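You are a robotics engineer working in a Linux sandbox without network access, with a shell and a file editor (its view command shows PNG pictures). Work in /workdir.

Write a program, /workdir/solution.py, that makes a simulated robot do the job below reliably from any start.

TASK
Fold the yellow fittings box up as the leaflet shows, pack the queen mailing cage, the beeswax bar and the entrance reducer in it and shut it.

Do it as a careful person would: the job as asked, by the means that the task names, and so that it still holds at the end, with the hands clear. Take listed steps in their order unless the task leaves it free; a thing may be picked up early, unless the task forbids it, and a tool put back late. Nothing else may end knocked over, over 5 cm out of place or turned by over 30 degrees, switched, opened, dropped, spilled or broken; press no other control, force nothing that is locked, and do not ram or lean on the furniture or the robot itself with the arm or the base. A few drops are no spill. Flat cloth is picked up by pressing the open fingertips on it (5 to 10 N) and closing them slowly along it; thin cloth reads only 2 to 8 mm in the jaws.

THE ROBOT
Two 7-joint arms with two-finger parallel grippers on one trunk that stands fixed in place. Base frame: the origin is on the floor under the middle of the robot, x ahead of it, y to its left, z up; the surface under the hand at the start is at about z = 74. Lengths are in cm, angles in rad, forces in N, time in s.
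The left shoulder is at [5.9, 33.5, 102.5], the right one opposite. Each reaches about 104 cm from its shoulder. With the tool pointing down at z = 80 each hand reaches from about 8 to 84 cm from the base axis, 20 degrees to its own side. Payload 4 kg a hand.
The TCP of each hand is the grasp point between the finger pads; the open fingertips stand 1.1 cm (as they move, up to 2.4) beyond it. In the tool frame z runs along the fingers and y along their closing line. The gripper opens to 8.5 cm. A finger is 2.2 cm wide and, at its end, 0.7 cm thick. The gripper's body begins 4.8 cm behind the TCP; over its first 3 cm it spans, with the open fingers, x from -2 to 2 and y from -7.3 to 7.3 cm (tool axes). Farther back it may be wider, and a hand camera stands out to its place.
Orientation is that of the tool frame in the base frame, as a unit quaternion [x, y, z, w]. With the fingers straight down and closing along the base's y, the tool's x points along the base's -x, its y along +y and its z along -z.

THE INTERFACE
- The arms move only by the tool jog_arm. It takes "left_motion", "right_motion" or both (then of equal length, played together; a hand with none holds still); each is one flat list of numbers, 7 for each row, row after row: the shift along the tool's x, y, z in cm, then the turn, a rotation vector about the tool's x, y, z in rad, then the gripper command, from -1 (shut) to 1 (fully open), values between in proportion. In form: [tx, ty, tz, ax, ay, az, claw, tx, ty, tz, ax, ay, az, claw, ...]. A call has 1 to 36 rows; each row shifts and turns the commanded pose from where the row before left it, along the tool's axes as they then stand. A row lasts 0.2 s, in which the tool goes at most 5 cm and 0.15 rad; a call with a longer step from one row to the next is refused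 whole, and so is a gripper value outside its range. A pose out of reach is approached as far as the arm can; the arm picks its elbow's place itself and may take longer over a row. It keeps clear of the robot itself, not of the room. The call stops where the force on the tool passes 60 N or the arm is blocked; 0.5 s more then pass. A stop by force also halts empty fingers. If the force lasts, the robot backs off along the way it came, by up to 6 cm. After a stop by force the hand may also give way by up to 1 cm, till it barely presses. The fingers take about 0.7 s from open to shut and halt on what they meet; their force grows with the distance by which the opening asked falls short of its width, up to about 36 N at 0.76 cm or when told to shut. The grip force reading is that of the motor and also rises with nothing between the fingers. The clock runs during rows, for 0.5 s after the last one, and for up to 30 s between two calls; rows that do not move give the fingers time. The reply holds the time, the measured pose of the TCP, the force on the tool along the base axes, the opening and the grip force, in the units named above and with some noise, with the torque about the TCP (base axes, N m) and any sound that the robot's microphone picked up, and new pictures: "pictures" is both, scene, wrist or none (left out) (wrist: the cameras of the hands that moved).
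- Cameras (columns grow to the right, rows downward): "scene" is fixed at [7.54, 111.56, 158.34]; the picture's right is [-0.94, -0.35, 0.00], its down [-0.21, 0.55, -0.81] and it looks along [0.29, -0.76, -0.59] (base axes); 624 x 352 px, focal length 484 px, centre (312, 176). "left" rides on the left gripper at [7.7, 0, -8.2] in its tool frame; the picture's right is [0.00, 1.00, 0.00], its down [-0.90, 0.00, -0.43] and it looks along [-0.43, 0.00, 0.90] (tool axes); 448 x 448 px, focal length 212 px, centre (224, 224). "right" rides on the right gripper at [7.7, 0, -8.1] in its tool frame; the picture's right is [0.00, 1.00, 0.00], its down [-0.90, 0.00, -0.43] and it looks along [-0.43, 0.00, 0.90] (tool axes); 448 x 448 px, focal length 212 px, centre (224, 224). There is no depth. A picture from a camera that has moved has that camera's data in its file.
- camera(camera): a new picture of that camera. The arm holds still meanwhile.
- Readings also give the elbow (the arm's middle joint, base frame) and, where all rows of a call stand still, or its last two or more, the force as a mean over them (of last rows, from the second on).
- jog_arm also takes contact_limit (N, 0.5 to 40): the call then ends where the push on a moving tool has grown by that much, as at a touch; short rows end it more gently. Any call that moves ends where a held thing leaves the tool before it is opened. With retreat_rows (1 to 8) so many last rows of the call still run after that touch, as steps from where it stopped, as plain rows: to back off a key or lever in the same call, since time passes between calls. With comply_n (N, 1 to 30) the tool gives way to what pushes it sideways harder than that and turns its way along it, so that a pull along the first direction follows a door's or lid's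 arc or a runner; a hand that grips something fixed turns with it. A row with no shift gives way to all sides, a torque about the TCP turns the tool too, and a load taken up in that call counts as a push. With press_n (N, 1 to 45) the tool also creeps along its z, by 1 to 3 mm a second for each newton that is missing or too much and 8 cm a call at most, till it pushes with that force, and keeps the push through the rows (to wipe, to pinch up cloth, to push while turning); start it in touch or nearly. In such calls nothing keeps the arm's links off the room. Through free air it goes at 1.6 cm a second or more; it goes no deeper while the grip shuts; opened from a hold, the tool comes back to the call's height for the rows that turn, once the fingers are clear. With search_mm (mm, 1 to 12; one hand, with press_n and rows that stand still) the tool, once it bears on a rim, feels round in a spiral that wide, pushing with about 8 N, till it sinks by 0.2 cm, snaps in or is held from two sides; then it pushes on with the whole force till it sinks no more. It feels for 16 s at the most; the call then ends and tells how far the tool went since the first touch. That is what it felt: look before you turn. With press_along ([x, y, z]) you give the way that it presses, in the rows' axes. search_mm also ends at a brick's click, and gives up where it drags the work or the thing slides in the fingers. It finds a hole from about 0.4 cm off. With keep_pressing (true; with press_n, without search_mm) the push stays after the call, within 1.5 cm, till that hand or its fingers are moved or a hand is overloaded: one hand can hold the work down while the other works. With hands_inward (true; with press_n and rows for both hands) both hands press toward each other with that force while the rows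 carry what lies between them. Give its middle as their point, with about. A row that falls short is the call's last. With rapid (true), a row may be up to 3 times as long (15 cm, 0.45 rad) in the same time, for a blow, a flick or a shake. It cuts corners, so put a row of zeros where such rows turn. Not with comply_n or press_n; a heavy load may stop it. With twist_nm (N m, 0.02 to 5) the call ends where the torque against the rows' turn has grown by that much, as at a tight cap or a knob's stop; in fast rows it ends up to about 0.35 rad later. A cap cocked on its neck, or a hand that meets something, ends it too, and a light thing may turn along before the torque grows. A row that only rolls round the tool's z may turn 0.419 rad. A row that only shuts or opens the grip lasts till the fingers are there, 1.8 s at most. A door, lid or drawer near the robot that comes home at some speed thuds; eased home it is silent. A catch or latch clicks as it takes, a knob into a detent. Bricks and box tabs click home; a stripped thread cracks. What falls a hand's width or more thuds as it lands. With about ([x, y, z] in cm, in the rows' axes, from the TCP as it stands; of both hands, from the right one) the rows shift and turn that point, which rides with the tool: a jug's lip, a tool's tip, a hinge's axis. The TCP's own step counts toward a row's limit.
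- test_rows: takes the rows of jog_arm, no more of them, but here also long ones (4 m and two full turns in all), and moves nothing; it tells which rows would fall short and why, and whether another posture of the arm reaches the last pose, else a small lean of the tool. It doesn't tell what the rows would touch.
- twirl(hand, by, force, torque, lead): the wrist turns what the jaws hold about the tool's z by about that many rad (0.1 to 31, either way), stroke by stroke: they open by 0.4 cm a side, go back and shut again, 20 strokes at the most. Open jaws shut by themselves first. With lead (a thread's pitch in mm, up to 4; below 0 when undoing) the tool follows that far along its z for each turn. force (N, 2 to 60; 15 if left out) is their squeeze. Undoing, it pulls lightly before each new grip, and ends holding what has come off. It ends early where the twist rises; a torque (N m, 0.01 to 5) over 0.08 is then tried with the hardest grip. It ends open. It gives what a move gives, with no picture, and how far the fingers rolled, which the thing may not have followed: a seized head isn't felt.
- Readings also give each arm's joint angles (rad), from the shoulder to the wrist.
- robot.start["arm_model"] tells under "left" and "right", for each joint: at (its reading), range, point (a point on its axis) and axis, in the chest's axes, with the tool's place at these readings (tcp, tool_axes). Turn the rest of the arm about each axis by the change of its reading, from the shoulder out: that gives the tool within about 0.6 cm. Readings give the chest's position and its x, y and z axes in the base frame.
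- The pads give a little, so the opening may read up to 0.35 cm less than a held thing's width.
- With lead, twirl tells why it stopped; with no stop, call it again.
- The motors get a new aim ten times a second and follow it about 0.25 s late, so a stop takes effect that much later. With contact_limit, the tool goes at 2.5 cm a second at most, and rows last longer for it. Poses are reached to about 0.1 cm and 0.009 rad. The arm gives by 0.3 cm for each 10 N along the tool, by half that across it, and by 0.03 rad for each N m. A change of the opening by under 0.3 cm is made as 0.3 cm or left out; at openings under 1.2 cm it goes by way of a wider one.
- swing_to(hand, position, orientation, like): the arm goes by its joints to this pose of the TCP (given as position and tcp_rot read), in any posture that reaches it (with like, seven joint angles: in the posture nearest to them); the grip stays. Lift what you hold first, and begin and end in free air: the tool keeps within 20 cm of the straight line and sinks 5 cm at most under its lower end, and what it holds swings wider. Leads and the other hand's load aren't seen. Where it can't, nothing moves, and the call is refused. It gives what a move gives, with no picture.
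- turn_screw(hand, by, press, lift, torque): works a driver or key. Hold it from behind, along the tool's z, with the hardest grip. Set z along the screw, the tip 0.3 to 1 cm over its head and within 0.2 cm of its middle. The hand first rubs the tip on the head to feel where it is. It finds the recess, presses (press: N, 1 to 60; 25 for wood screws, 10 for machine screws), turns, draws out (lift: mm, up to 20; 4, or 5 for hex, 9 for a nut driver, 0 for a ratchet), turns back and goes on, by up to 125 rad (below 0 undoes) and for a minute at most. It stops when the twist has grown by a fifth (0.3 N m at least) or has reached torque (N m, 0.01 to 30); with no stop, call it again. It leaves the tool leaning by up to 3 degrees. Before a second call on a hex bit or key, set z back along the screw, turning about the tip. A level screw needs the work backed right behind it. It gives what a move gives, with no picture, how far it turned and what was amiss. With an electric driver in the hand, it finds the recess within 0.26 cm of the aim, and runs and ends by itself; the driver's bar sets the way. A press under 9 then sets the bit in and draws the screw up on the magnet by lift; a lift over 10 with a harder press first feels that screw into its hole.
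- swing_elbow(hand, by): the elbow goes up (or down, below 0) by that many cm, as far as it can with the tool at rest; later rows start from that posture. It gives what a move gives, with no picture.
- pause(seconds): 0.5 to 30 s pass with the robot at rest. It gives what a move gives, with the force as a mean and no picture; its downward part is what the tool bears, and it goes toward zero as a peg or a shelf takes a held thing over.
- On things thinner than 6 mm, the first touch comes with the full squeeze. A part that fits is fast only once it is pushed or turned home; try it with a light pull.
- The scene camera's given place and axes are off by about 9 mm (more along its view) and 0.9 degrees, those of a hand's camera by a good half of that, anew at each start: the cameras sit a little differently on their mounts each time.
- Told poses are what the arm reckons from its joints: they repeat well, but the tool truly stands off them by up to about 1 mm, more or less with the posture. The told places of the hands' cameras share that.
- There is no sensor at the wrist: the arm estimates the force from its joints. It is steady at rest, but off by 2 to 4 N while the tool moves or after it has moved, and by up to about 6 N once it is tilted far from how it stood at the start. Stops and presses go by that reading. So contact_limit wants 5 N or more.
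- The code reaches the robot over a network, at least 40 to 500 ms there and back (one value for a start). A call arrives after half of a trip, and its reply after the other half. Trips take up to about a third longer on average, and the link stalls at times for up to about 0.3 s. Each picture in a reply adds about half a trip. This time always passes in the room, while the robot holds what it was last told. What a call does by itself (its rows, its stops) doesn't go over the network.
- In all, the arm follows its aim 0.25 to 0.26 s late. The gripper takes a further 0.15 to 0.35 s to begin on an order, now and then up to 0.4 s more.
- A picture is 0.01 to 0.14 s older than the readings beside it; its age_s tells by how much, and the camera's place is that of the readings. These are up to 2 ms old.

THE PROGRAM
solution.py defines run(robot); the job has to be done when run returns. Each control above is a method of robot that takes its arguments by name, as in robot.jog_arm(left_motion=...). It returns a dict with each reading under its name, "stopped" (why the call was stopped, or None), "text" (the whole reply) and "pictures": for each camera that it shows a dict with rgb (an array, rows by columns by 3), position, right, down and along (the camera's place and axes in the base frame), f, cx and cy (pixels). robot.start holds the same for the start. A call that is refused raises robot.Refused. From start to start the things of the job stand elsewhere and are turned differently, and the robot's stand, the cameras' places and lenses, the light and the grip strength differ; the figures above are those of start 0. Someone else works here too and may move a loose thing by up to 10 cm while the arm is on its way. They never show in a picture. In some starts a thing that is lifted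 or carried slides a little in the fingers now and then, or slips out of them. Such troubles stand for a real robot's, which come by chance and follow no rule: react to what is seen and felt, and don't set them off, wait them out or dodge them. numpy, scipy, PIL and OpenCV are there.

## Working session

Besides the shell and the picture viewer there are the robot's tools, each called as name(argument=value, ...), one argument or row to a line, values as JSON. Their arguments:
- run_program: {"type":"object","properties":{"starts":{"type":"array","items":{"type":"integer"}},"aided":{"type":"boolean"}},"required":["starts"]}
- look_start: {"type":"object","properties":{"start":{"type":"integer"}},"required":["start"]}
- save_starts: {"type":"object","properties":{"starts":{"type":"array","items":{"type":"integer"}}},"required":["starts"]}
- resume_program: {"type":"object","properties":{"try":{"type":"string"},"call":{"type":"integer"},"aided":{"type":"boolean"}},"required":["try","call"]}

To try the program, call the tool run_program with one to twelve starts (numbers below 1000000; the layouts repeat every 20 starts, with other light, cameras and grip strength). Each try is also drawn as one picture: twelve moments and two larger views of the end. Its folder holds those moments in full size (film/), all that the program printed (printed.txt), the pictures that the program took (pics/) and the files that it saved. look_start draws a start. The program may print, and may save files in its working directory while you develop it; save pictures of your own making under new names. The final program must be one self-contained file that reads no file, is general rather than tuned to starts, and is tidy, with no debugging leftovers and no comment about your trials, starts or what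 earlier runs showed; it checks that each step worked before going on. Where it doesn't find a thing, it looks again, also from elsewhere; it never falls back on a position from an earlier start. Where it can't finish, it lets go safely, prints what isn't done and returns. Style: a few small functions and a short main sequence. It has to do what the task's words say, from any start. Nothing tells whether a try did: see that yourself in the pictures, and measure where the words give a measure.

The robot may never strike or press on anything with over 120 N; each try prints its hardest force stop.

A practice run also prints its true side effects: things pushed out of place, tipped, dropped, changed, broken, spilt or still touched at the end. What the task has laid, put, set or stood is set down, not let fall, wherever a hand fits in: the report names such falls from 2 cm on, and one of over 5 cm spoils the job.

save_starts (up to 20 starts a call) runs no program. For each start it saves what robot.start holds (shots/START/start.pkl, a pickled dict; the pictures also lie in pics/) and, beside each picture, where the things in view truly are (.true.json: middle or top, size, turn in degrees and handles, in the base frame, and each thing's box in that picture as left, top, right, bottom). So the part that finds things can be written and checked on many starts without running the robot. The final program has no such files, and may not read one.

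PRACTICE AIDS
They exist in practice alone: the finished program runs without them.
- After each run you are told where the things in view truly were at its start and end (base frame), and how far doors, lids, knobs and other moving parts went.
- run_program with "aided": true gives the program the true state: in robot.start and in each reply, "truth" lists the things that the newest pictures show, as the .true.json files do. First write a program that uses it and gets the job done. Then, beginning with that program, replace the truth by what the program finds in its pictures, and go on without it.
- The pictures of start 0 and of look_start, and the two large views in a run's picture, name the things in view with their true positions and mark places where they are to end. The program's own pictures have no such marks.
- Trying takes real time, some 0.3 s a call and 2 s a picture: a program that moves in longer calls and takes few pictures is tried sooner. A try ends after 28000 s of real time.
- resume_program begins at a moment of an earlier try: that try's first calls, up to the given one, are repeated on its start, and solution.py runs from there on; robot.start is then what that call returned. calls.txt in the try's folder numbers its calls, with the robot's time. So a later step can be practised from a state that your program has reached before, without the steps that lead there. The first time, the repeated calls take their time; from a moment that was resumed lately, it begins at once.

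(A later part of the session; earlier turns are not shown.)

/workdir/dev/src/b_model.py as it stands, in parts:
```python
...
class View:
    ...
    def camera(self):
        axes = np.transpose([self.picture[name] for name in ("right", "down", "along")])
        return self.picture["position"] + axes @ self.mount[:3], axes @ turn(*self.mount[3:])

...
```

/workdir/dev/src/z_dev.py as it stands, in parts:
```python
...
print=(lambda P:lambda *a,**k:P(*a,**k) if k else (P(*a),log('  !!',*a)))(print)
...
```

```bash
cd /workdir && cut -c1-150 runs/065_start301/log.txt | tail -42; echo; cut -c1-150 runs/065_start309/log.txt | tail -42;  for r in runs/062_start*; do echo $r $(grep -E "pry_up" $r/moves.txt | head -12 | awk '{print}' | sed -E 's/.*F \[([^]]*)\].*/\1;/' | tr -s ' ' | tr '\n' ' '); done
```

```text
   wide search [38.13 11.05  6.05] q 0.73
0 find the blank:
   calib [37.91 11.36  6.25] err [-0.01  0.04 -0.09] [-0.26 -0.25  0.84  0.2   0.16 -0.3 ] [0.98, 0.99, 0.96, 0.98]
   calib [37.94 11.32  6.31] err [ 0.02  0.   -0.03] [-0.08 -0.02 -0.31  0.09  0.02  0.25] [0.96, 0.94, 0.94, 0.95]
2 survey the table:
   work [43. 20.  0.] [ 0.03 -0.04  0.  ]
39 clear the blank's way: 3:q0.1b0.2 3:e0.1 4:q0.2b0.3 4: 5:b0.0 5: 6:b0.4 6:e0.0
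50 slide the blank to the: [-5.1 -8.6  6.2]
      80 travel r tip [-18.67   0.1   13.94] F [2. 0. 1.] w 3.01  [ 0.   -0.03] NS=0 BW=-0 FW=0 FS=0
      81 travel l tip [ 5.53 -0.02 11.05] F [-0. -1.  3.] w 3.01  [ 0.   -0.03] FS=0 BW=-0 FW=0 NS=0
      83 travel l tip [ 5.48 -0.05 11.05] F [-1.  0.  1.] w 3.01  [ 0.   -0.03] FS=0 FW=0 BW=-0 NS=0
      86 pin l tip [ 5.42 -0.    1.46] F [ 2. -1.  3.] w 3.01  [-0.04  0.01] FS=0 BW=-0 FW=0 NS=0
      87 touch l tip [5.48 0.   0.34] F [ 1. -1.  3.] w 3.01 touch [-0.04 -0.01] FS=0 BW=0 FW=0 NS=0
      88 press l tip [ 5.49 -0.02  0.29] F [-4.  2. 29.] w 2.95  [-0.   -0.01] FS=0 FW=0 BW=0 NS=0
      89 travel r tip [-15.47   0.01  11.08] F [-1. -1.  1.] w 3.01  [-0.   -0.01] FS=0 FW=0 BW=0 NS=0
      92 pry_up r tip [-15.51   0.08   0.89] F [ 2. -0.  2.] w 3.01  [ 0.01 -0.08] NS=0 FS=0 FW=0 BW=0
      93 touch r tip [-15.54   0.05   0.08] F [1. 2. 3.] w 3.01 touch [ 0.01 -0.08] NS=0 FS=0 FW=0 BW=0
      94 pry_up r tip [-14.05  -0.04   0.08] F [-12.   1.   2.] w 3.04  [ 0.45 -0.1 ] NS=0 FS=0 FW=0 BW=0
      95 pry_up r tip [-11.81  -0.04   4.21] F [-10.  -2.   9.] w 3.04  [ 0.47 -0.13] NS=58 FS=0 FW=0 BW=0
      96 pry_up r tip [-15.98  -0.1    5.26] F [2. 1. 1.] w 3.01  [ 0.47 -0.13] FS=0 NS=26 FW=0 BW=0
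      97 rise r tip [-15.96  -0.08  11.  ] F [ 1.  0. -0.] w 3.01  [ 0.47 -0.13] FS=0 FW=0 BW=0 NS=26
      98 travel r tip [-12.5   -0.08  11.  ] F [0. 1. 1.] w 3.01  [ 0.47 -0.13] FS=0 FW=0 BW=0 NS=26
      101 travel r tip [-16.13  -0.06  10.96] F [3. 1. 2.] w 3.01  [-0.02 -0.08] FS=0 FW=0 BW=0 NS=26
      104 get_under r tip [-16.02  -0.04   0.75] F [ 2. -0.  1.] w 3.01  [-0.02 -0.09] NS=26 FS=0 FW=0 BW=0
      105 fold_side r tip [-6.85  0.02  2.76] F [-8. -3.  9.] w 3.04  [-0.02 -0.09] NS=140 FS=0 FW=0 BW=0
      106 fold_side r tip [-6.4   0.06  2.24] F [-11.  -4.  13.] w 3.01  [ 0.02 -0.07] NS=150 FS=0 FW=0 BW=0
      107 fold_side r tip [-6.13  0.06  1.72] F [-9. -4. 11.] w 2.95  [ 0.04 -0.07] NS=159 FS=0 FW=0 BW=0
      108 fold_side r tip [-12.61  -0.03  10.91] F [-0.  1.  1.] w 2.92  [ 0.04 -0.07] FS=0 NS=86 FW=0 BW=0
      109 rise l tip [5.05 0.05 5.73] F [-1.  1. -0.] w 3.08 touch [-0.24 -0.07] FS=0 NS=86 BW=0 FW=0
      110 rise l tip [ 4.98 -0.05 22.02] F [ 2. -0. -1.] w 3.08  [-0.24 -0.07] NS=86 FW=0 BW=0 FS=0
      111 travel l tip [ 2.1  20.98 22.12] F [ 0. -2.  2.] w 8.51  [-0.23 -0.06] NS=86 FW=0 BW=0
      113 travel l tip [ 2.03 20.99 21.94] F [1. 1. 2.] w 8.51  [-0.24 -0.07] NS=86 FW=0 BW=0 FS=0
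      114 rise r tip [-12.56  -0.04  21.99] F [ 0.  1. -0.] w 2.92  [-0.23 -0.06] NS=86 BW=0 FW=0
      115 travel r tip [  5.91 -14.02  22.18] F [ 1. -0.  0.] w 8.51  [-0.23 -0.06] FW=0 BW=0
      116 travel r tip [  6.15 -14.1   21.95] F [2. 1. 1.] w 8.51  [-0.23 -0.06] FW=0 BW=0
79 fold up the near side: NS=24/26(12 q0.94) NS=84(14 q0.90)
t 196 rms [0.02 0.06 0.08]

   wide search [43.61 21.9  22.22] q 0.81
0 find the blank:
   calib [43.66 21.76 22.64] err [0.06 0.06 0.31] [-0.44  0.1   0.26  0.16  0.21 -0.05] [0.96, 0.98, 0.9, 0.97]
   calib [43.59 21.68 22.35] err [-0.01 -0.02  0.02] [ 0.02  0.14 -0.42 -0.11  0.29 -0.2 ] [0.95, 0.96, 0.87, 0.95]
2 survey the table:
   work [44. 20.  0.] [-0.07 -0.08  0.  ]
38 clear the blank's way: 3:q0.2 3:e0.1 4:e0.1 => False
61 clear the blank's way: 5:q0.2 5:e0.2 6:q0.2b0.4 6:e0.2 7: 7: 8:q0.2 8:e0.3
70 slide the blank to the: [-0.3  1.8 22.4]
      102 travel r tip [-18.71  -0.03  14.01] F [ 1. -0. -2.] w 3.05  [-0.05 -0.06] NS=0 BW=0 FW=-0
      103 travel l tip [ 5.56 -0.01 11.02] F [ 0.  1. -1.] w 3.05  [-0.06 -0.06] FS=0 BW=0 FW=-0 NS=0
      105 travel l tip [ 5.48 -0.03 10.96] F [-0.  1. -1.] w 3.05  [-0.06 -0.06] FS=0 BW=0 FW=-0 NS=0
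      108 pin l tip [ 5.42 -0.08  1.5 ] F [-0.  1. -0.] w 3.05  [-0.08  0.05] FS=0 FW=-0 BW=0 NS=0
      109 touch l tip [ 5.5  -0.04  0.32] F [0. 1. 1.] w 3.00 touch [-0.08  0.05] FS=0 FW=0 BW=0 NS=0
      110 press l tip [ 5.56 -0.25  0.2 ] F [-5.  1. 27.] w 3.15  [-0.08  0.05] FS=0 FW=0 BW=0 NS=0
      111 travel r tip [-15.75  -0.11  11.07] F [ 1.  0. -2.] w 3.05  [-0.08  0.05] FS=0 FW=0 BW=0 NS=0
      114 pry_up r tip [-15.65   0.02   0.83] F [ 1. -0. -1.] w 3.05  [-0.04 -0.07] NS=0 FS=0 FW=0 BW=0
      115 touch r tip [-15.63   0.01  -0.32] F [ 0.  0. -2.] w 3.05  [-0.04 -0.07] NS=0 FS=0 FW=0 BW=0
      116 pry_up r tip [-14.22   0.04   0.08] F [-11.  -2.   1.] w 3.05  [ 0.32 -0.06] NS=-0 FS=0 FW=0 BW=0
      117 pry_up r tip [-11.95   0.04   4.18] F [-10.  -3.   7.] w 3.05  [ 0.36 -0.06] NS=58 FS=0 FW=0 BW=0
      118 pry_up r tip [-16.15  -0.02   5.29] F [-0. -0. -2.] w 3.05  [ 0.36 -0.06] FS=0 NS=27 FW=0 BW=0
      119 rise r tip [-16.06   0.01  10.87] F [ 1. -0. -2.] w 3.05  [ 0.36 -0.06] FS=0 FW=0 BW=0 NS=27
      120 travel r tip [-12.72  -0.05  11.18] F [ 1. -0. -1.] w 3.05  [ 0.36 -0.06] FS=0 FW=0 BW=0 NS=27
      121 travel r tip [-12.63  -0.1   10.95] F [-0.  1. -2.] w 3.05  [ 0.36 -0.06] FS=0 FW=0 BW=0 NS=27
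      124 travel r tip [-16.09  -0.15  10.99] F [ 0.  0. -2.] w 3.05  [-0.07 -0.11] FS=0 FW=0 BW=0 NS=27
      127 get_under r tip [-16.07   0.05   0.79] F [-0. -0. -2.] w 3.05  [-0.07 -0.04] NS=27 FS=0 FW=0 BW=0
      128 fold_side r tip [-6.76  0.08  2.79] F [-9. -5.  7.] w 3.08  [-0.05 -0.05] NS=141 FS=0 FW=0 BW=0
      129 fold_side r tip [-6.32  0.15  2.26] F [-10.  -3.   9.] w 2.95  [-0.03 -0.05] NS=150 FS=0 FW=0 BW=0
      130 fold_side r tip [-6.07  0.14  1.75] F [-9. -2.  7.] w 2.92  [-0.01 -0.05] NS=158 FS=0 FW=0 BW=0
      131 fold_side r tip [-12.72  -0.07  10.92] F [ 0. -0. -2.] w 2.92  [-0.01 -0.05] FS=0 NS=87 FW=0 BW=0
      132 rise l tip [ 5.13 -0.16  6.59] F [-0.  0. -1.] w 2.88 touch [-0.27 -0.03] FS=0 NS=87 FW=0 BW=-0
      133 rise l tip [ 5.19 -0.32 22.01] F [ 2.  0. -1.] w 2.88  [-0.27 -0.03] NS=87 FW=0 BW=-0 FS=0
      134 travel l tip [ 2.08 20.95 22.  ] F [ 1. -1. -0.] w 8.53  [-0.28 -0.02] NS=87 FW=0 BW=-0
      136 travel l tip [ 2.06 21.01 22.06] F [ 1.  1. -2.] w 8.53  [-0.27 -0.03] NS=87 FW=0 BW=-0 FS=0
      137 rise r tip [-12.75  -0.09  21.98] F [-0.  1. -1.] w 2.92  [-0.28 -0.02] NS=87 BW=-0 FW=0
      138 travel r tip [  5.84 -14.11  22.12] F [-1.  0. -2.] w 8.53  [-0.29 -0.02] FW=0 BW=-0
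101 fold up the near side: NS=25/27(14 q0.93) NS=85(16 q0.92)
t 260 rms [0.07 0.08 0.2 ]
runs/062_start205 0. -1. 1.; -12. -2. 1.; -12. -4. 8.; 2. -0. 2.; 0. -1. -2.; 14. 1. -1.; 12. 2. 8.; -2. 3. 1.; -0. -1. 0.; -1. -20. 7.; -1. -1. -0.; -1. 1. -0.;
runs/062_start207 1. -2. 1.; -10. -1. 1.; -11. -3. 8.; 1. -1. 1.; 1. -0. -1.; 16. -0. 0.; 9. 1. 8.; 0. -1. 0.; 0. 1. 2.; -2. -17. 6.; 0. -3. 3.; 2. 1. 2.;
runs/062_start208 1. 0. 2.; -14. -1. 4.; -12. -1. 9.; 1. -1. -0.; 1. 1. 0.; 18. 1. -1.; 11. 3. 9.; 1. 2. 0.; -0. 1. 3.; -2. -18. 5.; 1. -3. 2.; 0. 3. 1.;
runs/062_start210 2. -2. 1.; -11. -2. 2.; -12. -7. 12.; -0. -2. 0.; -2. 0. -4.; 16. -2. -2.; 9. -0. 5.; -2. -0. -0.; 1. 0. -1.; -3. -21. 7.; 1. -5. 2.; -0. 0. 2.;
runs/062_start212 1. 1. 1.; -13. -0. 3.; -11. -3. 9.; -0. 1. -0.; 1. -1. 2.; 16. 1. -0.; 10. 1. 8.; 0. -1. 0.; 0. 1. 0.; -0. -15. 7.; 1. -4. 0.; 1. 0. -1.;
runs/062_start216 -0. 0. 1.; -13. -2. 3.; -11. -4. 11.; 1. 0. -1.; -0. -0. 0.; 17. 0. -1.; 10. 2. 8.; -1. 1. -1.; -0. 1. 0.; 0. -19. 4.; -1. -0. -1.; 1. 0. -1.;
runs/062_start223 1. 1. 0.; -12. -0. 1.; -12. -4. 10.; 1. 1. -1.; 1. -0. -0.; 16. -1. -0.; 6. 0. 4.; 0. 0. -0.; 1. -1. 1.; -2. -19. 5.; 1. -4. 1.; 0. 1. 0.;
runs/062_start237 -1. -1. -2.; -12. -2. 2.; -11. -4. 10.; 1. -1. -2.; -0. 0. 1.; 17. -1. -2.; 10. 2. 10.; -1. -2. -2.; -0. 0. -1.; -2. -15. 5.; 1. -3. 1.; -1. -0. 1.;
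runs/062_start254 -1. 0. -1.; -11. -1. 3.; -11. -4. 8.; 1. -0. -0.; 0. 1. 1.; 15. 1. -0.; 9. 2. 7.; 0. 0. 1.; -0. -0. -1.; -1. -17. 6.; 2. -2. 0.; -1. 2. -2.;
runs/062_start269 1. 0. 0.; -12. -1. 4.; -11. -3. 10.; -1. 1. -0.; 3. -0. -1.; 18. -1. 0.; 11. 0. 8.; 1. -0. -0.; -1. -0. -0.; -2. -18. 5.; 0. -3. 0.; 0. 0. -0.;
```

```bash
cd /workdir && cat > solution.py <<'E'
def run(robot):
    print(robot.start["text"][:1500])
    r = robot.camera(camera="scene")
    r = robot.camera(camera="right")
    r = robot.camera(camera="left")
E
```

```text
(no output)
```

resume_program(
  try="063_start301",
  call=93,
)

```text
start 301: the program ran to its end; ended at 154 s after 3 calls; force stops 1, the hardest at 60 N; side effects: kit box is still touched; picture: runs/066_start301/film.png
truly, at the start (base frame, cm): yellow fittings box middle [37.9, 11.3, 74.1], turned 6.0 degrees; queen mailing cage middle [59.7, -7.0, 75.0], turned 42.0 degrees; yellow fittings box inside top [37.9, 11.5, 74.3], turned 6.0 degrees; beeswax bar middle [41.8, -13.8, 74.9], turned 21.0 degrees; entrance reducer middle [31.3, -18.1, 74.9], turned 115.0 degrees; yellow fittings box right back ear middle [47.8, 22.5, 74.1], turned to 0.0 degrees (shut 90.0, open 0.0); yellow fittings box right side middle [48.9, 12.5, 74.1], turned to 0.0 degrees (shut 90.0, open 0.0); fittings box leaflet middle [73.9, 23.1, 87.3], turned -101.0 degrees; yellow fittings box right lid wing middle [45.7, 32.2, 74.1], turned to 0.0 degrees (shut 90.0, open 0.0); yellow fittings box back wall middle [36.8, 21.3, 74.1], turned to -0.0 degrees (shut 90.0, open 0.0); yellow fittings box lid middle [35.8, 30.8, 74.1], turned to 0.0 degrees (shut 90.0, open 0.0); yellow fittings box right front ear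 middle [50.0, 2.4, 74.1], turned to -0.0 degrees (shut 90.0, open 0.0); yellow fittings box inner wall middle [39.6, -4.1, 74.1], turned to 0.0 degrees (shut 90.0, open 0.0); yellow fittings box wall top middle [39.3, -1.4, 74.1], turned to -0.0 degrees (shut 90.0, open 0.0); yellow fittings box front wall middle [39.0, 1.3, 74.1], turned to -0.0 degrees (shut 90.0, open 0.0); yellow fittings box left back ear middle [25.8, 20.1, 74.1], turned to 0.0 degrees (shut 90.0, open 0.0)
truly, at the end (base frame, cm): yellow fittings box middle [42.4, 20.2, 74.1], turned 0.0 degrees; yellow fittings box inside top [42.4, 20.4, 74.3], turned 0.0 degrees; beeswax bar middle [41.8, -13.8, 74.9], turned 21.0 degrees; entrance reducer middle [31.3, -18.1, 74.9], turned 115.0 degrees; yellow fittings box left side middle [31.3, 20.2, 74.1], turned to 0.0 degrees (shut 90.0, open 0.0); yellow fittings box right side middle [53.5, 20.3, 74.2], turned to 0.1 degrees (shut 90.0, open 0.0); yellow fittings box left back ear middle [31.3, 30.2, 74.2], turned to 0.1 degrees (shut 90.0, open 0.0); yellow fittings box left front ear middle [31.4, 10.0, 74.2], turned to 0.1 degrees (shut 90.0, open 0.0); yellow fittings box front wall middle [42.4, 10.2, 74.2], turned to 0.1 degrees (shut 90.0, open 0.0); yellow fittings box back wall middle [42.4, 30.3, 74.2], turned to 0.1 degrees (shut 90.0, open 0.0); yellow fittings box right back ear middle [53.4, 30.3, 74.2], turned to 0.2 degrees (shut 90.0, open 0.0); yellow fittings box right front ear middle [53.5, 10.0, 74.2], turned to 0.2 degrees (shut 90.0, open 0.0); yellow fittings box wall top middle [42.4, 7.4, 74.2], turned to 0.7 degrees (shut 90.0, open 0.0); yellow fittings box inner wall middle [42.5, 4.7, 74.2], turned to -0.0 degrees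 (shut 90.0, open 0.0); yellow fittings box lid middle [42.3, 39.9, 74.2], turned to -0.1 degrees (shut 90.0, open 0.0); yellow fittings box left lid wing middle [32.3, 40.1, 74.2], turned to 0.3 degrees (shut 90.0, open 0.0)
truly, parts that move: yellow fittings box right back ear turns from 90 (shut) to 0 (open) degrees: 0 at the start, 0 to 0.2 on the way, 0.2 at the end; yellow fittings box right side turns from 90 (shut) to 0 (open) degrees: 0 at the start, 0 to 0.1 on the way, 0.1 at the end; yellow fittings box right lid wing turns from 90 (shut) to 0 (open) degrees: 0 at the start, 0 to 0.3 on the way, 0.3 at the end; yellow fittings box back wall turns from 90 (shut) to 0 (open) degrees: -0 at the start, -0.4 to 0.1 on the way, 0.1 at the end; yellow fittings box lid turns from 90 (shut) to 0 (open) degrees: 0 at the start, -0.1 to 0.3 on the way, -0.1 at the end; yellow fittings box right front ear turns from 90 (shut) to 0 (open) degrees: -0 at the start, -0 to 0.2 on the way, 0.2 at the end; yellow fittings box inner wall turns from 90 (shut) to 0 (open) degrees: 0 at the start, 0 to 0 on the way, -0 at the end; yellow fittings box wall top turns from 90 (shut) to 0 (open) degrees: -0 at the start, -0 to 0.8 on the way, 0.7 at the end
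time_s: 153.2
left_position: [47.75, 20.18, 76.66]
left_tcp_rot: [1.0, 0.002, 0.002, -0.003]
left_force: [-0.2, -1.2, 4.6]
left_torque: [0.23, -0.12, 0.23]
left_grip_width: 2.95
left_gripper_force: 0.2
left_joint angles: [-0.15, 0.845, -0.696, 1.873, 0.815, 0.731, -1.026]
left_elbow: [36.69, 38.29, 130.7]
right_position: [27.69, 20.11, 76.42]
right_tcp_rot: [-0.004, 1.0, -0.002, -0.003]
right_force: [0.2, 1.1, -0.2]
right_torque: [-0.03, 0.07, -0.08]
right_grip_width: 3.01
right_gripper_force: 0.1
right_joint angles: [1.031, 0.951, -0.281, 1.342, 0.286, 0.894, 1.766]
right_elbow: [23.99, -4.0, 127.0]
right joints allow a turn about the tool's z of: [5.76, -1.745]
chest position: [-0.01, 0.01, 102.47]
chest axes: [[1.0, 0.0, 0.0001], [0.0, 1.0, 0.0], [-0.0001, 0.0, 1.0]]
stops so far: 1, the hardest at 60 N
stopped in row 8 (left hand): the force on the tool passed its limit at 60 N (the readings are from after the stop); the commanded pose is now the measured one
```

```bash
cd /workdir && dev/mk3 final && cp solution.py dev/final_v3.py && diff dev/final_v2.py solution.py
```

```text
843a844,860
> def firm_front(job):
>     """Press the inner wall right down again, as clamping the front wall works it up a little."""
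>     arm = job.right
> 
>     def pose_at(z):
>         return arm.at((0, -7.0, z), -180, (0, 12))
> 
>     hover(job, arm, pose_at)
>     arm.move([pose_at(6.6)])
>     if not arm.touch(pose_at(4.5)):
>         raise Trouble("the hand missed the front wall")
>     arm.press(30)
>     height = arm.height()
>     arm.rise(11)
>     return height < 5.4
> 
> 
1203a1221
>     ("press the front wall home again", 3, firm_front),
```

run_program(
  starts=[410,411,412,413,414,415,416,417,418,419],
  aided=false,
)

```text
start 410: the program ran to its end; ended at 1188 s after 579 calls; force stops 0; side effects: none; picture: runs/067_start410/film.png
truly, at the start (base frame, cm): yellow fittings box middle [53.2, 2.5, 74.1], turned -2.0 degrees; queen mailing cage middle [50.1, -25.2, 75.0], turned -111.0 degrees; yellow fittings box inside top [53.2, 2.7, 74.3], turned -2.0 degrees; beeswax bar middle [34.5, -13.0, 74.9], turned -53.0 degrees; entrance reducer middle [60.3, -26.1, 74.9], turned -124.0 degrees; yellow fittings box back wall middle [53.6, 12.6, 74.1], turned to -0.0 degrees (shut 90.0, open 0.0); yellow fittings box lid middle [53.9, 22.1, 74.1], turned to 0.0 degrees (shut 90.0, open 0.0); yellow fittings box left back ear middle [42.5, 12.9, 74.1], turned to 0.0 degrees (shut 90.0, open 0.0); yellow fittings box left lid wing middle [43.9, 22.8, 74.1], turned to 0.0 degrees (shut 90.0, open 0.0); yellow fittings box inner wall middle [52.7, -13.0, 74.1], turned to 0.0 degrees (shut 90.0, open 0.0); yellow fittings box right back ear middle [64.6, 12.1, 74.1], turned to 0.0 degrees (shut 90.0, open 0.0); yellow fittings box right lid wing middle [64.0, 22.1, 74.1], turned to 0.0 degrees (shut 90.0, open 0.0); yellow fittings box wall top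 middle [52.8, -10.3, 74.1], turned to -0.0 degrees (shut 90.0, open 0.0); yellow fittings box lid flap middle [54.3, 31.2, 74.1], turned to 0.0 degrees (shut 90.0, open 0.0); yellow fittings box left side middle [42.2, 2.9, 74.1], turned to 0.0 degrees (shut 90.0, open 0.0); fittings box leaflet middle [77.1, 6.5, 87.3], turned -88.0 degrees
truly, at the end (base frame, cm): yellow fittings box inside top [44.2, 15.1, 74.3], turned -1.0 degrees; yellow fittings box wall top middle [44.1, 7.6, 79.0], turned to 89.2 degrees (shut 90.0, open 0.0); yellow fittings box front wall middle [44.1, 7.3, 76.6], turned to 89.4 degrees (shut 90.0, open 0.0); yellow fittings box lid flap middle [44.1, 8.4, 76.4], turned to 84.9 degrees (shut 90.0, open 0.0); yellow fittings box lid middle [44.2, 15.6, 78.7], turned to 94.7 degrees (shut 90.0, open 0.0); yellow fittings box back wall middle [44.3, 22.7, 76.6], turned to 87.5 degrees (shut 90.0, open 0.0); yellow fittings box right side middle [52.8, 14.8, 76.6], turned to 89.6 degrees (shut 90.0, open 0.0); yellow fittings box right lid wing middle [52.4, 15.3, 76.8], turned to 88.4 degrees (shut 90.0, open 0.0); yellow fittings box left lid wing middle [35.9, 15.5, 76.8], turned to 88.2 degrees (shut 90.0, open 0.0); yellow fittings box left side middle [35.5, 15.1, 76.6], turned to 89.6 degrees (shut 90.0, open 0.0); fittings box leaflet middle [77.1, 6.5, 87.3], turned -88.0 degrees; slotted separator middle [49.0, 73.5, 78.7], turned -90.0 degrees; follower board middle [54.0, 73.5, 81.7], turned -90.0 degrees; wedge middle [36.7, 74.0, 79.1], turned -90.0 degrees; board rack middle [51.5, 73.5, 76.1], turned -90.0 degrees
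truly, parts that move: yellow fittings box back wall turns from 90 (shut) to 0 (open) degrees: -0 at the start, -2 to 90.5 on the way, 87.5 at the end; yellow fittings box lid turns from 90 (shut) to 0 (open) degrees: 0 at the start, -0.9 to 94.7 on the way, 94.7 at the end; yellow fittings box left back ear turns from 90 (shut) to 0 (open) degrees: 0 at the start, -73 to 89.5 on the way, 89.5 at the end; yellow fittings box left lid wing turns from 90 (shut) to 0 (open) degrees: 0 at the start, 0 to 108.9 on the way, 88.2 at the end; yellow fittings box inner wall turns from 90 (shut) to 0 (open) degrees: 0 at the start, -0.3 to 120.1 on the way, 90 at the end; yellow fittings box right back ear turns from 90 (shut) to 0 (open) degrees: 0 at the start, -73.9 to 90 on the way, 89.5 at the end; yellow fittings box right lid wing turns from 90 (shut) to 0 (open) degrees: 0 at the start, 0 to 111.8 on the way, 88.4 at the end; yellow fittings box wall top turns from 90 (shut) to 0 (open) degrees: -0 at the start, -0 to 92.1 on the way, 89.2 at the end
The box is folded, packed and shut.

start 411: the program ran to its end; ended at 1493 s after 611 calls; force stops 0; side effects: none; picture: runs/067_start411/film.png
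truly, at the start (base frame, cm): yellow fittings box middle [43.8, 11.0, 74.1], turned 28.0 degrees; queen mailing cage middle [42.5, -15.1, 75.0], turned -83.0 degrees; yellow fittings box inside top [43.8, 11.2, 74.3], turned 28.0 degrees; beeswax bar middle [62.2, -10.4, 74.9], turned -44.0 degrees; entrance reducer middle [52.9, -15.4, 74.9], turned -81.0 degrees; yellow fittings box right back ear middle [49.0, 25.0, 74.1], turned to 0.0 degrees (shut 90.0, open 0.0); yellow fittings box right side middle [53.7, 16.1, 74.1], turned to 0.0 degrees (shut 90.0, open 0.0); yellow fittings box back wall middle [39.2, 20.0, 74.1], turned to -0.0 degrees (shut 90.0, open 0.0); yellow fittings box right lid wing middle [43.5, 33.3, 74.1], turned to 0.0 degrees (shut 90.0, open 0.0); yellow fittings box lid middle [34.8, 28.4, 74.1], turned to -0.0 degrees (shut 90.0, open 0.0); yellow fittings box right front ear middle [58.4, 7.0, 74.1], turned to -0.0 degrees (shut 90.0, open 0.0); yellow fittings box left back ear middle [29.4, 14.8, 74.1], turned to 0.0 degrees (shut 90.0, open 0.0); yellow fittings box lid flap middle [30.6, 36.5, 74.1], turned to 0.0 degrees (shut 90.0, open 0.0); yellow fittings box front wall middle [48.5, 2.1, 74.1], turned to -0.0 degrees (shut 90.0, open 0.0); yellow fittings box left lid wing middle [25.7, 24.0, 74.1], turned to 0.0 degrees (shut 90.0, open 0.0); fittings box leaflet middle [78.4, 18.5, 87.3], turned -97.0 degrees
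truly, at the end (base frame, cm): yellow fittings box inside top [43.7, 20.3, 74.3], turned 0.0 degrees; yellow fittings box wall top middle [43.6, 12.7, 79.0], turned to 90.4 degrees (shut 90.0, open 0.0); yellow fittings box front wall middle [43.6, 12.4, 76.6], turned to 89.4 degrees (shut 90.0, open 0.0); yellow fittings box lid flap middle [43.6, 13.6, 76.4], turned to 84.6 degrees (shut 90.0, open 0.0); yellow fittings box lid middle [43.7, 20.8, 78.6], turned to 94.9 degrees (shut 90.0, open 0.0); yellow fittings box back wall middle [43.7, 27.9, 76.6], turned to 87.5 degrees (shut 90.0, open 0.0); yellow fittings box right side middle [52.3, 20.0, 76.6], turned to 89.6 degrees (shut 90.0, open 0.0); yellow fittings box left lid wing middle [35.4, 20.6, 76.8], turned to 88.2 degrees (shut 90.0, open 0.0); yellow fittings box left side middle [35.0, 20.2, 76.6], turned to 89.7 degrees (shut 90.0, open 0.0); fittings box leaflet middle [78.4, 18.5, 87.3], turned -97.0 degrees
truly, parts that move: yellow fittings box right back ear turns from 90 (shut) to 0 (open) degrees: 0 at the start, -73.7 to 90.1 on the way, 89.4 at the end; yellow fittings box right side turns from 90 (shut) to 0 (open) degrees: 0 at the start, 0 to 159.7 on the way, 89.6 at the end; yellow fittings box back wall turns from 90 (shut) to 0 (open) degrees: -0 at the start, -1.6 to 90.5 on the way, 87.5 at the end; yellow fittings box right lid wing turns from 90 (shut) to 0 (open) degrees: 0 at the start, 0 to 105.1 on the way, 87.9 at the end; yellow fittings box lid turns from 90 (shut) to 0 (open) degrees: -0 at the start, -0.6 to 94.9 on the way, 94.9 at the end; yellow fittings box right front ear turns from 90 (shut) to 0 (open) degrees: -0 at the start, -73.7 to 105.7 on the way, 89.6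 at the end; yellow fittings box left back ear turns from 90 (shut) to 0 (open) degrees: 0 at the start, -72.3 to 89.5 on the way, 89.5 at the end; yellow fittings box lid flap turns from 90 (shut) to 0 (open) degrees: 0 at the start, 0 to 96.3 on the way, 84.6 at the end
clear_away: stopped in row 10 (right hand): the held thing left the tool; the commanded pose is now the measured one
pack: stopped in row 5 (right hand): the held thing left the tool; the commanded pose is now the measured one
The box is folded, packed and shut.

start 412: the program ran to its end; ended at 1353 s after 697 calls; force stops 0; side effects: none; picture: runs/067_start412/film.png
truly, at the start (base frame, cm): yellow fittings box middle [37.6, 18.3, 74.1], turned 23.0 degrees; queen mailing cage middle [27.5, -2.7, 75.0], turned -174.0 degrees; yellow fittings box inside top [37.5, 18.5, 74.3], turned 23.0 degrees; beeswax bar middle [44.5, -7.2, 74.9], turned 97.0 degrees; entrance reducer middle [55.9, 1.3, 74.9], turned -113.0 degrees; yellow fittings box inner wall middle [43.6, 4.0, 74.1], turned to 0.0 degrees (shut 90.0, open 0.0); yellow fittings box wall top middle [42.5, 6.5, 74.1], turned to -0.0 degrees (shut 90.0, open 0.0); yellow fittings box front wall middle [41.5, 9.0, 74.1], turned to -0.0 degrees (shut 90.0, open 0.0); yellow fittings box right back ear middle [43.9, 31.8, 74.1], turned to 0.0 degrees (shut 90.0, open 0.0); yellow fittings box right front ear middle [51.7, 13.1, 74.1], turned to -0.0 degrees (shut 90.0, open 0.0); yellow fittings box right lid wing middle [39.2, 40.6, 74.1], turned to 0.0 degrees (shut 90.0, open 0.0); fittings box leaflet middle [68.3, 35.0, 87.3], turned -74.0 degrees; yellow fittings box right side middle [47.8, 22.6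, 74.1], turned to 0.0 degrees (shut 90.0, open 0.0); yellow fittings box back wall middle [33.7, 27.6, 74.1], turned to -0.0 degrees (shut 90.0, open 0.0); yellow fittings box left front ear middle [31.4, 4.6, 74.1], turned to -0.0 degrees (shut 90.0, open 0.0); yellow fittings box lid middle [30.0, 36.4, 74.1], turned to 0.0 degrees (shut 90.0, open 0.0)
truly, at the end (base frame, cm): yellow fittings box inside top [36.7, 20.2, 74.3], turned 0.0 degrees; yellow fittings box wall top middle [36.8, 12.7, 78.9], turned to 91.2 degrees (shut 90.0, open 0.0); yellow fittings box front wall middle [36.8, 12.3, 76.6], turned to 89.4 degrees (shut 90.0, open 0.0); yellow fittings box lid flap middle [36.8, 13.5, 76.6], turned to 85.3 degrees (shut 90.0, open 0.0); yellow fittings box lid middle [36.7, 20.7, 78.7], turned to 94.3 degrees (shut 90.0, open 0.0); yellow fittings box back wall middle [36.7, 27.8, 76.6], turned to 87.5 degrees (shut 90.0, open 0.0); yellow fittings box right lid wing middle [45.0, 20.5, 76.9], turned to 88.1 degrees (shut 90.0, open 0.0); yellow fittings box right side middle [45.4, 20.1, 76.6], turned to 89.5 degrees (shut 90.0, open 0.0); yellow fittings box left lid wing middle [28.5, 20.5, 76.9], turned to 88.0 degrees (shut 90.0, open 0.0); yellow fittings box left side middle [28.1, 20.0, 76.6], turned to 89.5 degrees (shut 90.0, open 0.0); fittings box leaflet middle [68.3, 35.0, 87.3], turned -74.0 degrees
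truly, parts that move: yellow fittings box inner wall turns from 90 (shut) to 0 (open) degrees: 0 at the start, 0 to 120.9 on the way, 88 at the end; yellow fittings box wall top turns from 90 (shut) to 0 (open) degrees: -0 at the start, -0 to 95 on the way, 91.2 at the end; yellow fittings box front wall turns from 90 (shut) to 0 (open) degrees: -0 at the start, -0.1 to 91.5 on the way, 89.4 at the end; yellow fittings box right back ear turns from 90 (shut) to 0 (open) degrees: 0 at the start, -73.1 to 90.1 on the way, 89.4 at the end; yellow fittings box right front ear turns from 90 (shut) to 0 (open) degrees: -0 at the start, -73.1 to 98.4 on the way, 89.6 at the end; yellow fittings box right lid wing turns from 90 (shut) to 0 (open) degrees: 0 at the start, 0 to 108.9 on the way, 88.1 at the end; yellow fittings box right side turns from 90 (shut) to 0 (open) degrees: 0 at the start, 0 to 159.7 on the way, 89.5 at the end; yellow fittings box back wall turns from 90 (shut) to 0 (open) degrees: -0 at the start, -1.6 to 90.5 on the way, 87.5 at the end
pack: stopped in row 5 (right hand): the held thing left the tool; the commanded pose is now the measured one
pack: a finger came down on something beside the thing
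The box is folded, packed and shut.

start 413: the program ran to its end; ended at 1260 s after 570 calls; force stops 0; side effects: none; picture: runs/067_start413/film.png
truly, at the start (base frame, cm): yellow fittings box middle [42.0, 14.2, 74.1], turned 16.0 degrees; queen mailing cage middle [49.8, -12.6, 75.0], turned -171.0 degrees; yellow fittings box inside top [41.9, 14.3, 74.3], turned 16.0 degrees; beeswax bar middle [61.2, -16.7, 74.9], turned -165.0 degrees; entrance reducer middle [47.5, -7.2, 74.9], turned -179.0 degrees; yellow fittings box right side middle [52.6, 17.3, 74.1], turned to 0.0 degrees (shut 90.0, open 0.0); yellow fittings box right back ear middle [49.8, 26.9, 74.1], turned to 0.0 degrees (shut 90.0, open 0.0); yellow fittings box back wall middle [39.1, 23.8, 74.1], turned to -0.0 degrees (shut 90.0, open 0.0); yellow fittings box right front ear middle [55.5, 7.5, 74.1], turned to -0.0 degrees (shut 90.0, open 0.0); fittings box leaflet middle [74.0, 29.5, 87.3], turned -93.0 degrees; yellow fittings box front wall middle [44.8, 4.5, 74.1], turned to -0.0 degrees (shut 90.0, open 0.0); yellow fittings box right lid wing middle [46.0, 36.1, 74.1], turned to 0.0 degrees (shut 90.0, open 0.0); yellow fittings box wall top middle [45.6, 1.9, 74.1], turned to -0.0 degrees (shut 90.0, open 0.0); yellow fittings box lid middle [36.4, 33.0, 74.1], turned to 0.0 degrees (shut 90.0, open 0.0); yellow fittings box inner wall middle [46.4, -0.7, 74.1], turned to 0.0 degrees (shut 90.0, open 0.0); yellow fittings box left side middle [31.4, 11.1, 74.1], turned to 0.0 degrees (shut 90.0, open 0.0)
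truly, at the end (base frame, cm): yellow fittings box inside top [43.0, 20.2, 74.3], turned 0.0 degrees; yellow fittings box wall top middle [43.1, 12.6, 79.0], turned to 89.4 degrees (shut 90.0, open 0.0); yellow fittings box front wall middle [43.1, 12.3, 76.6], turned to 89.4 degrees (shut 90.0, open 0.0); yellow fittings box lid flap middle [43.1, 13.5, 76.8], turned to 86.4 degrees (shut 90.0, open 0.0); yellow fittings box inner wall middle [43.1, 13.0, 76.6], turned to 89.8 degrees (shut 90.0, open 0.0); yellow fittings box lid middle [43.0, 20.7, 78.9], turned to 93.2 degrees (shut 90.0, open 0.0); yellow fittings box back wall middle [43.0, 27.8, 76.6], turned to 87.4 degrees (shut 90.0, open 0.0); yellow fittings box right lid wing middle [51.3, 20.5, 77.0], turned to 88.0 degrees (shut 90.0, open 0.0); yellow fittings box right side middle [51.7, 20.0, 76.6], turned to 89.3 degrees (shut 90.0, open 0.0); yellow fittings box left lid wing middle [34.8, 20.4, 77.0], turned to 88.3 degrees (shut 90.0, open 0.0); yellow fittings box left side middle [34.3, 19.9, 76.6], turned to 89.3 degrees (shut 90.0, open 0.0); fittings box leaflet middle [74.0, 29.5, 87.3], turned -93.0 degrees
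truly, parts that move: yellow fittings box right side turns from 90 (shut) to 0 (open) degrees: 0 at the start, 0 to 158.1 on the way, 89.3 at the end; yellow fittings box right back ear turns from 90 (shut) to 0 (open) degrees: 0 at the start, -68.9 to 90.1 on the way, 89.4 at the end; yellow fittings box back wall turns from 90 (shut) to 0 (open) degrees: -0 at the start, -1.4 to 90.5 on the way, 87.4 at the end; yellow fittings box right front ear turns from 90 (shut) to 0 (open) degrees: -0 at the start, -68.9 to 104.4 on the way, 89.6 at the end; yellow fittings box front wall turns from 90 (shut) to 0 (open) degrees: -0 at the start, -0.1 to 92.4 on the way, 89.4 at the end; yellow fittings box right lid wing turns from 90 (shut) to 0 (open) degrees: 0 at the start, 0 to 107.5 on the way, 88 at the end; yellow fittings box wall top turns from 90 (shut) to 0 (open) degrees: -0 at the start, -0 to 92.2 on the way, 89.4 at the end; yellow fittings box lid turns from 90 (shut) to 0 (open) degrees: 0 at the start, -0.5 to 93.2 on the way, 93.2 at the end
The box is folded, packed and shut.

start 414: the program ran to its end; ended at 1418 s after 593 calls; force stops 0; side effects: none; picture: runs/067_start414/film.png
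truly, at the start (base frame, cm): yellow fittings box middle [42.9, 17.8, 74.1], turned -26.0 degrees; queen mailing cage middle [46.0, -13.7, 75.0], turned 101.0 degrees; yellow fittings box inside top [42.9, 17.9, 74.3], turned -26.0 degrees; beeswax bar middle [63.9, -2.9, 74.9], turned 176.0 degrees; entrance reducer middle [43.9, -1.2, 75.2], turned 69.0 degrees; yellow fittings box right back ear middle [57.2, 21.9, 74.1], turned to 0.0 degrees (shut 90.0, open 0.0); yellow fittings box back wall middle [47.3, 26.8, 74.1], turned to -0.0 degrees (shut 90.0, open 0.0); yellow fittings box right side middle [52.8, 12.9, 74.1], turned to 0.0 degrees (shut 90.0, open 0.0); yellow fittings box right lid wing middle [60.6, 31.3, 74.1], turned to 0.0 degrees (shut 90.0, open 0.0); yellow fittings box lid middle [51.5, 35.4, 74.1], turned to 0.0 degrees (shut 90.0, open 0.0); yellow fittings box right front ear middle [48.3, 3.7, 74.1], turned to -0.0 degrees (shut 90.0, open 0.0); yellow fittings box front wall middle [38.5, 8.7, 74.1], turned to -0.0 degrees (shut 90.0, open 0.0); yellow fittings box left back ear middle [37.3, 31.6, 74.1], turned to 0.0 degrees (shut 90.0, open 0.0); yellow fittings box left side middle [32.9, 22.6, 74.1], turned to -0.0 degrees (shut 90.0, open 0.0); yellow fittings box wall top middle [37.3, 6.2, 74.1], turned to -0.0 degrees (shut 90.0, open 0.0); yellow fittings box left lid wing middle [42.6, 40.1, 74.1], turned to 0.0 degrees (shut 90.0, open 0.0)
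truly, at the end (base frame, cm): yellow fittings box inside top [44.1, 20.2, 74.3], turned 0.0 degrees; yellow fittings box wall top middle [44.0, 12.7, 79.0], turned to 88.8 degrees (shut 90.0, open 0.0); yellow fittings box front wall middle [44.0, 12.4, 76.6], turned to 89.4 degrees (shut 90.0, open 0.0); yellow fittings box inner wall middle [44.0, 13.1, 76.6], turned to 90.4 degrees (shut 90.0, open 0.0); yellow fittings box lid flap middle [44.0, 13.5, 76.5], turned to 85.1 degrees (shut 90.0, open 0.0); yellow fittings box lid middle [44.1, 20.8, 78.7], turned to 94.5 degrees (shut 90.0, open 0.0); yellow fittings box back wall middle [44.2, 27.8, 76.6], turned to 87.5 degrees (shut 90.0, open 0.0); yellow fittings box right side middle [52.8, 20.0, 76.6], turned to 89.5 degrees (shut 90.0, open 0.0); yellow fittings box left lid wing middle [35.8, 20.6, 76.9], turned to 88.3 degrees (shut 90.0, open 0.0); yellow fittings box left side middle [35.4, 20.1, 76.6], turned to 89.5 degrees (shut 90.0, open 0.0); fittings box leaflet middle [82.5, 25.0, 87.3], turned -81.0 degrees
truly, parts that move: yellow fittings box right back ear turns from 90 (shut) to 0 (open) degrees: 0 at the start, -73.9 to 90.1 on the way, 89.5 at the end; yellow fittings box back wall turns from 90 (shut) to 0 (open) degrees: -0 at the start, -1.2 to 90.5 on the way, 87.5 at the end; yellow fittings box right side turns from 90 (shut) to 0 (open) degrees: 0 at the start, 0 to 159.8 on the way, 89.5 at the end; yellow fittings box right lid wing turns from 90 (shut) to 0 (open) degrees: 0 at the start, 0 to 109.3 on the way, 88.3 at the end; yellow fittings box lid turns from 90 (shut) to 0 (open) degrees: 0 at the start, -0.5 to 94.5 on the way, 94.5 at the end; yellow fittings box right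 front ear turns from 90 (shut) to 0 (open) degrees: -0 at the start, -73.9 to 103.3 on the way, 89.6 at the end; yellow fittings box front wall turns from 90 (shut) to 0 (open) degrees: -0 at the start, -0.1 to 92 on the way, 89.4 at the end; yellow fittings box left back ear turns from 90 (shut) to 0 (open) degrees: 0 at the start, -71.3 to 89.5 on the way, 89.5 at the end
The box is folded, packed and shut.

start 415: the program ran to its end; ended at 1196 s after 596 calls; force stops 0; side effects: none; picture: runs/067_start415/film.png
truly, at the start (base frame, cm): yellow fittings box middle [47.8, 9.0, 74.1], turned -17.0 degrees; queen mailing cage middle [34.6, -13.4, 75.0], turned -100.0 degrees; yellow fittings box inside top [47.8, 9.2, 74.3], turned -17.0 degrees; beeswax bar middle [48.8, -16.8, 74.9], turned -59.0 degrees; entrance reducer middle [72.4, -8.4, 74.9], turned -179.0 degrees; yellow fittings box back wall middle [50.6, 18.7, 74.1], turned to -0.0 degrees (shut 90.0, open 0.0); yellow fittings box right back ear middle [61.2, 15.5, 74.1], turned to 0.0 degrees (shut 90.0, open 0.0); yellow fittings box right side middle [58.4, 5.9, 74.1], turned to 0.0 degrees (shut 90.0, open 0.0); yellow fittings box lid middle [53.3, 27.9, 74.1], turned to 0.0 degrees (shut 90.0, open 0.0); yellow fittings box left back ear middle [40.0, 21.8, 74.1], turned to 0.0 degrees (shut 90.0, open 0.0); yellow fittings box right lid wing middle [63.0, 25.3, 74.1], turned to 0.0 degrees (shut 90.0, open 0.0); yellow fittings box left side middle [37.1, 12.2, 74.1], turned to 0.0 degrees (shut 90.0, open 0.0); yellow fittings box front wall middle [44.9, -0.6, 74.1], turned to -0.0 degrees (shut 90.0, open 0.0); fittings box leaflet middle [80.2, 16.1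, 87.3], turned -86.0 degrees; yellow fittings box right front ear middle [55.4, -3.9, 74.1], turned to -0.0 degrees (shut 90.0, open 0.0); yellow fittings box left lid wing middle [43.8, 31.0, 74.1], turned to 0.0 degrees (shut 90.0, open 0.0)
truly, at the end (base frame, cm): yellow fittings box inside top [44.1, 20.0, 74.3], turned -1.0 degrees; yellow fittings box wall top middle [44.0, 12.5, 79.0], turned to 89.0 degrees (shut 90.0, open 0.0); yellow fittings box front wall middle [44.0, 12.2, 76.6], turned to 89.4 degrees (shut 90.0, open 0.0); yellow fittings box lid flap middle [44.0, 13.3, 76.7], turned to 86.0 degrees (shut 90.0, open 0.0); yellow fittings box lid middle [44.1, 20.6, 78.8], turned to 93.6 degrees (shut 90.0, open 0.0); yellow fittings box back wall middle [44.2, 27.6, 76.6], turned to 87.4 degrees (shut 90.0, open 0.0); yellow fittings box right lid wing middle [52.4, 20.2, 77.0], turned to 88.3 degrees (shut 90.0, open 0.0); yellow fittings box right side middle [52.8, 19.7, 76.6], turned to 89.4 degrees (shut 90.0, open 0.0); yellow fittings box left lid wing middle [35.9, 20.4, 77.0], turned to 88.4 degrees (shut 90.0, open 0.0); yellow fittings box left side middle [35.5, 20.0, 76.6], turned to 89.4 degrees (shut 90.0, open 0.0); fittings box leaflet middle [80.2, 16.1, 87.3], turned -86.0 degrees; wedge middle [41.7, 79.0, 79.1], turned -90.0 degrees; slotted separator middle [54.0, 78.5, 78.7], turned -90.0 degrees; follower board middle [59.0, 78.5, 81.7], turned -90.0 degrees; board rack middle [56.5, 78.5, 76.1], turned -90.0 degrees
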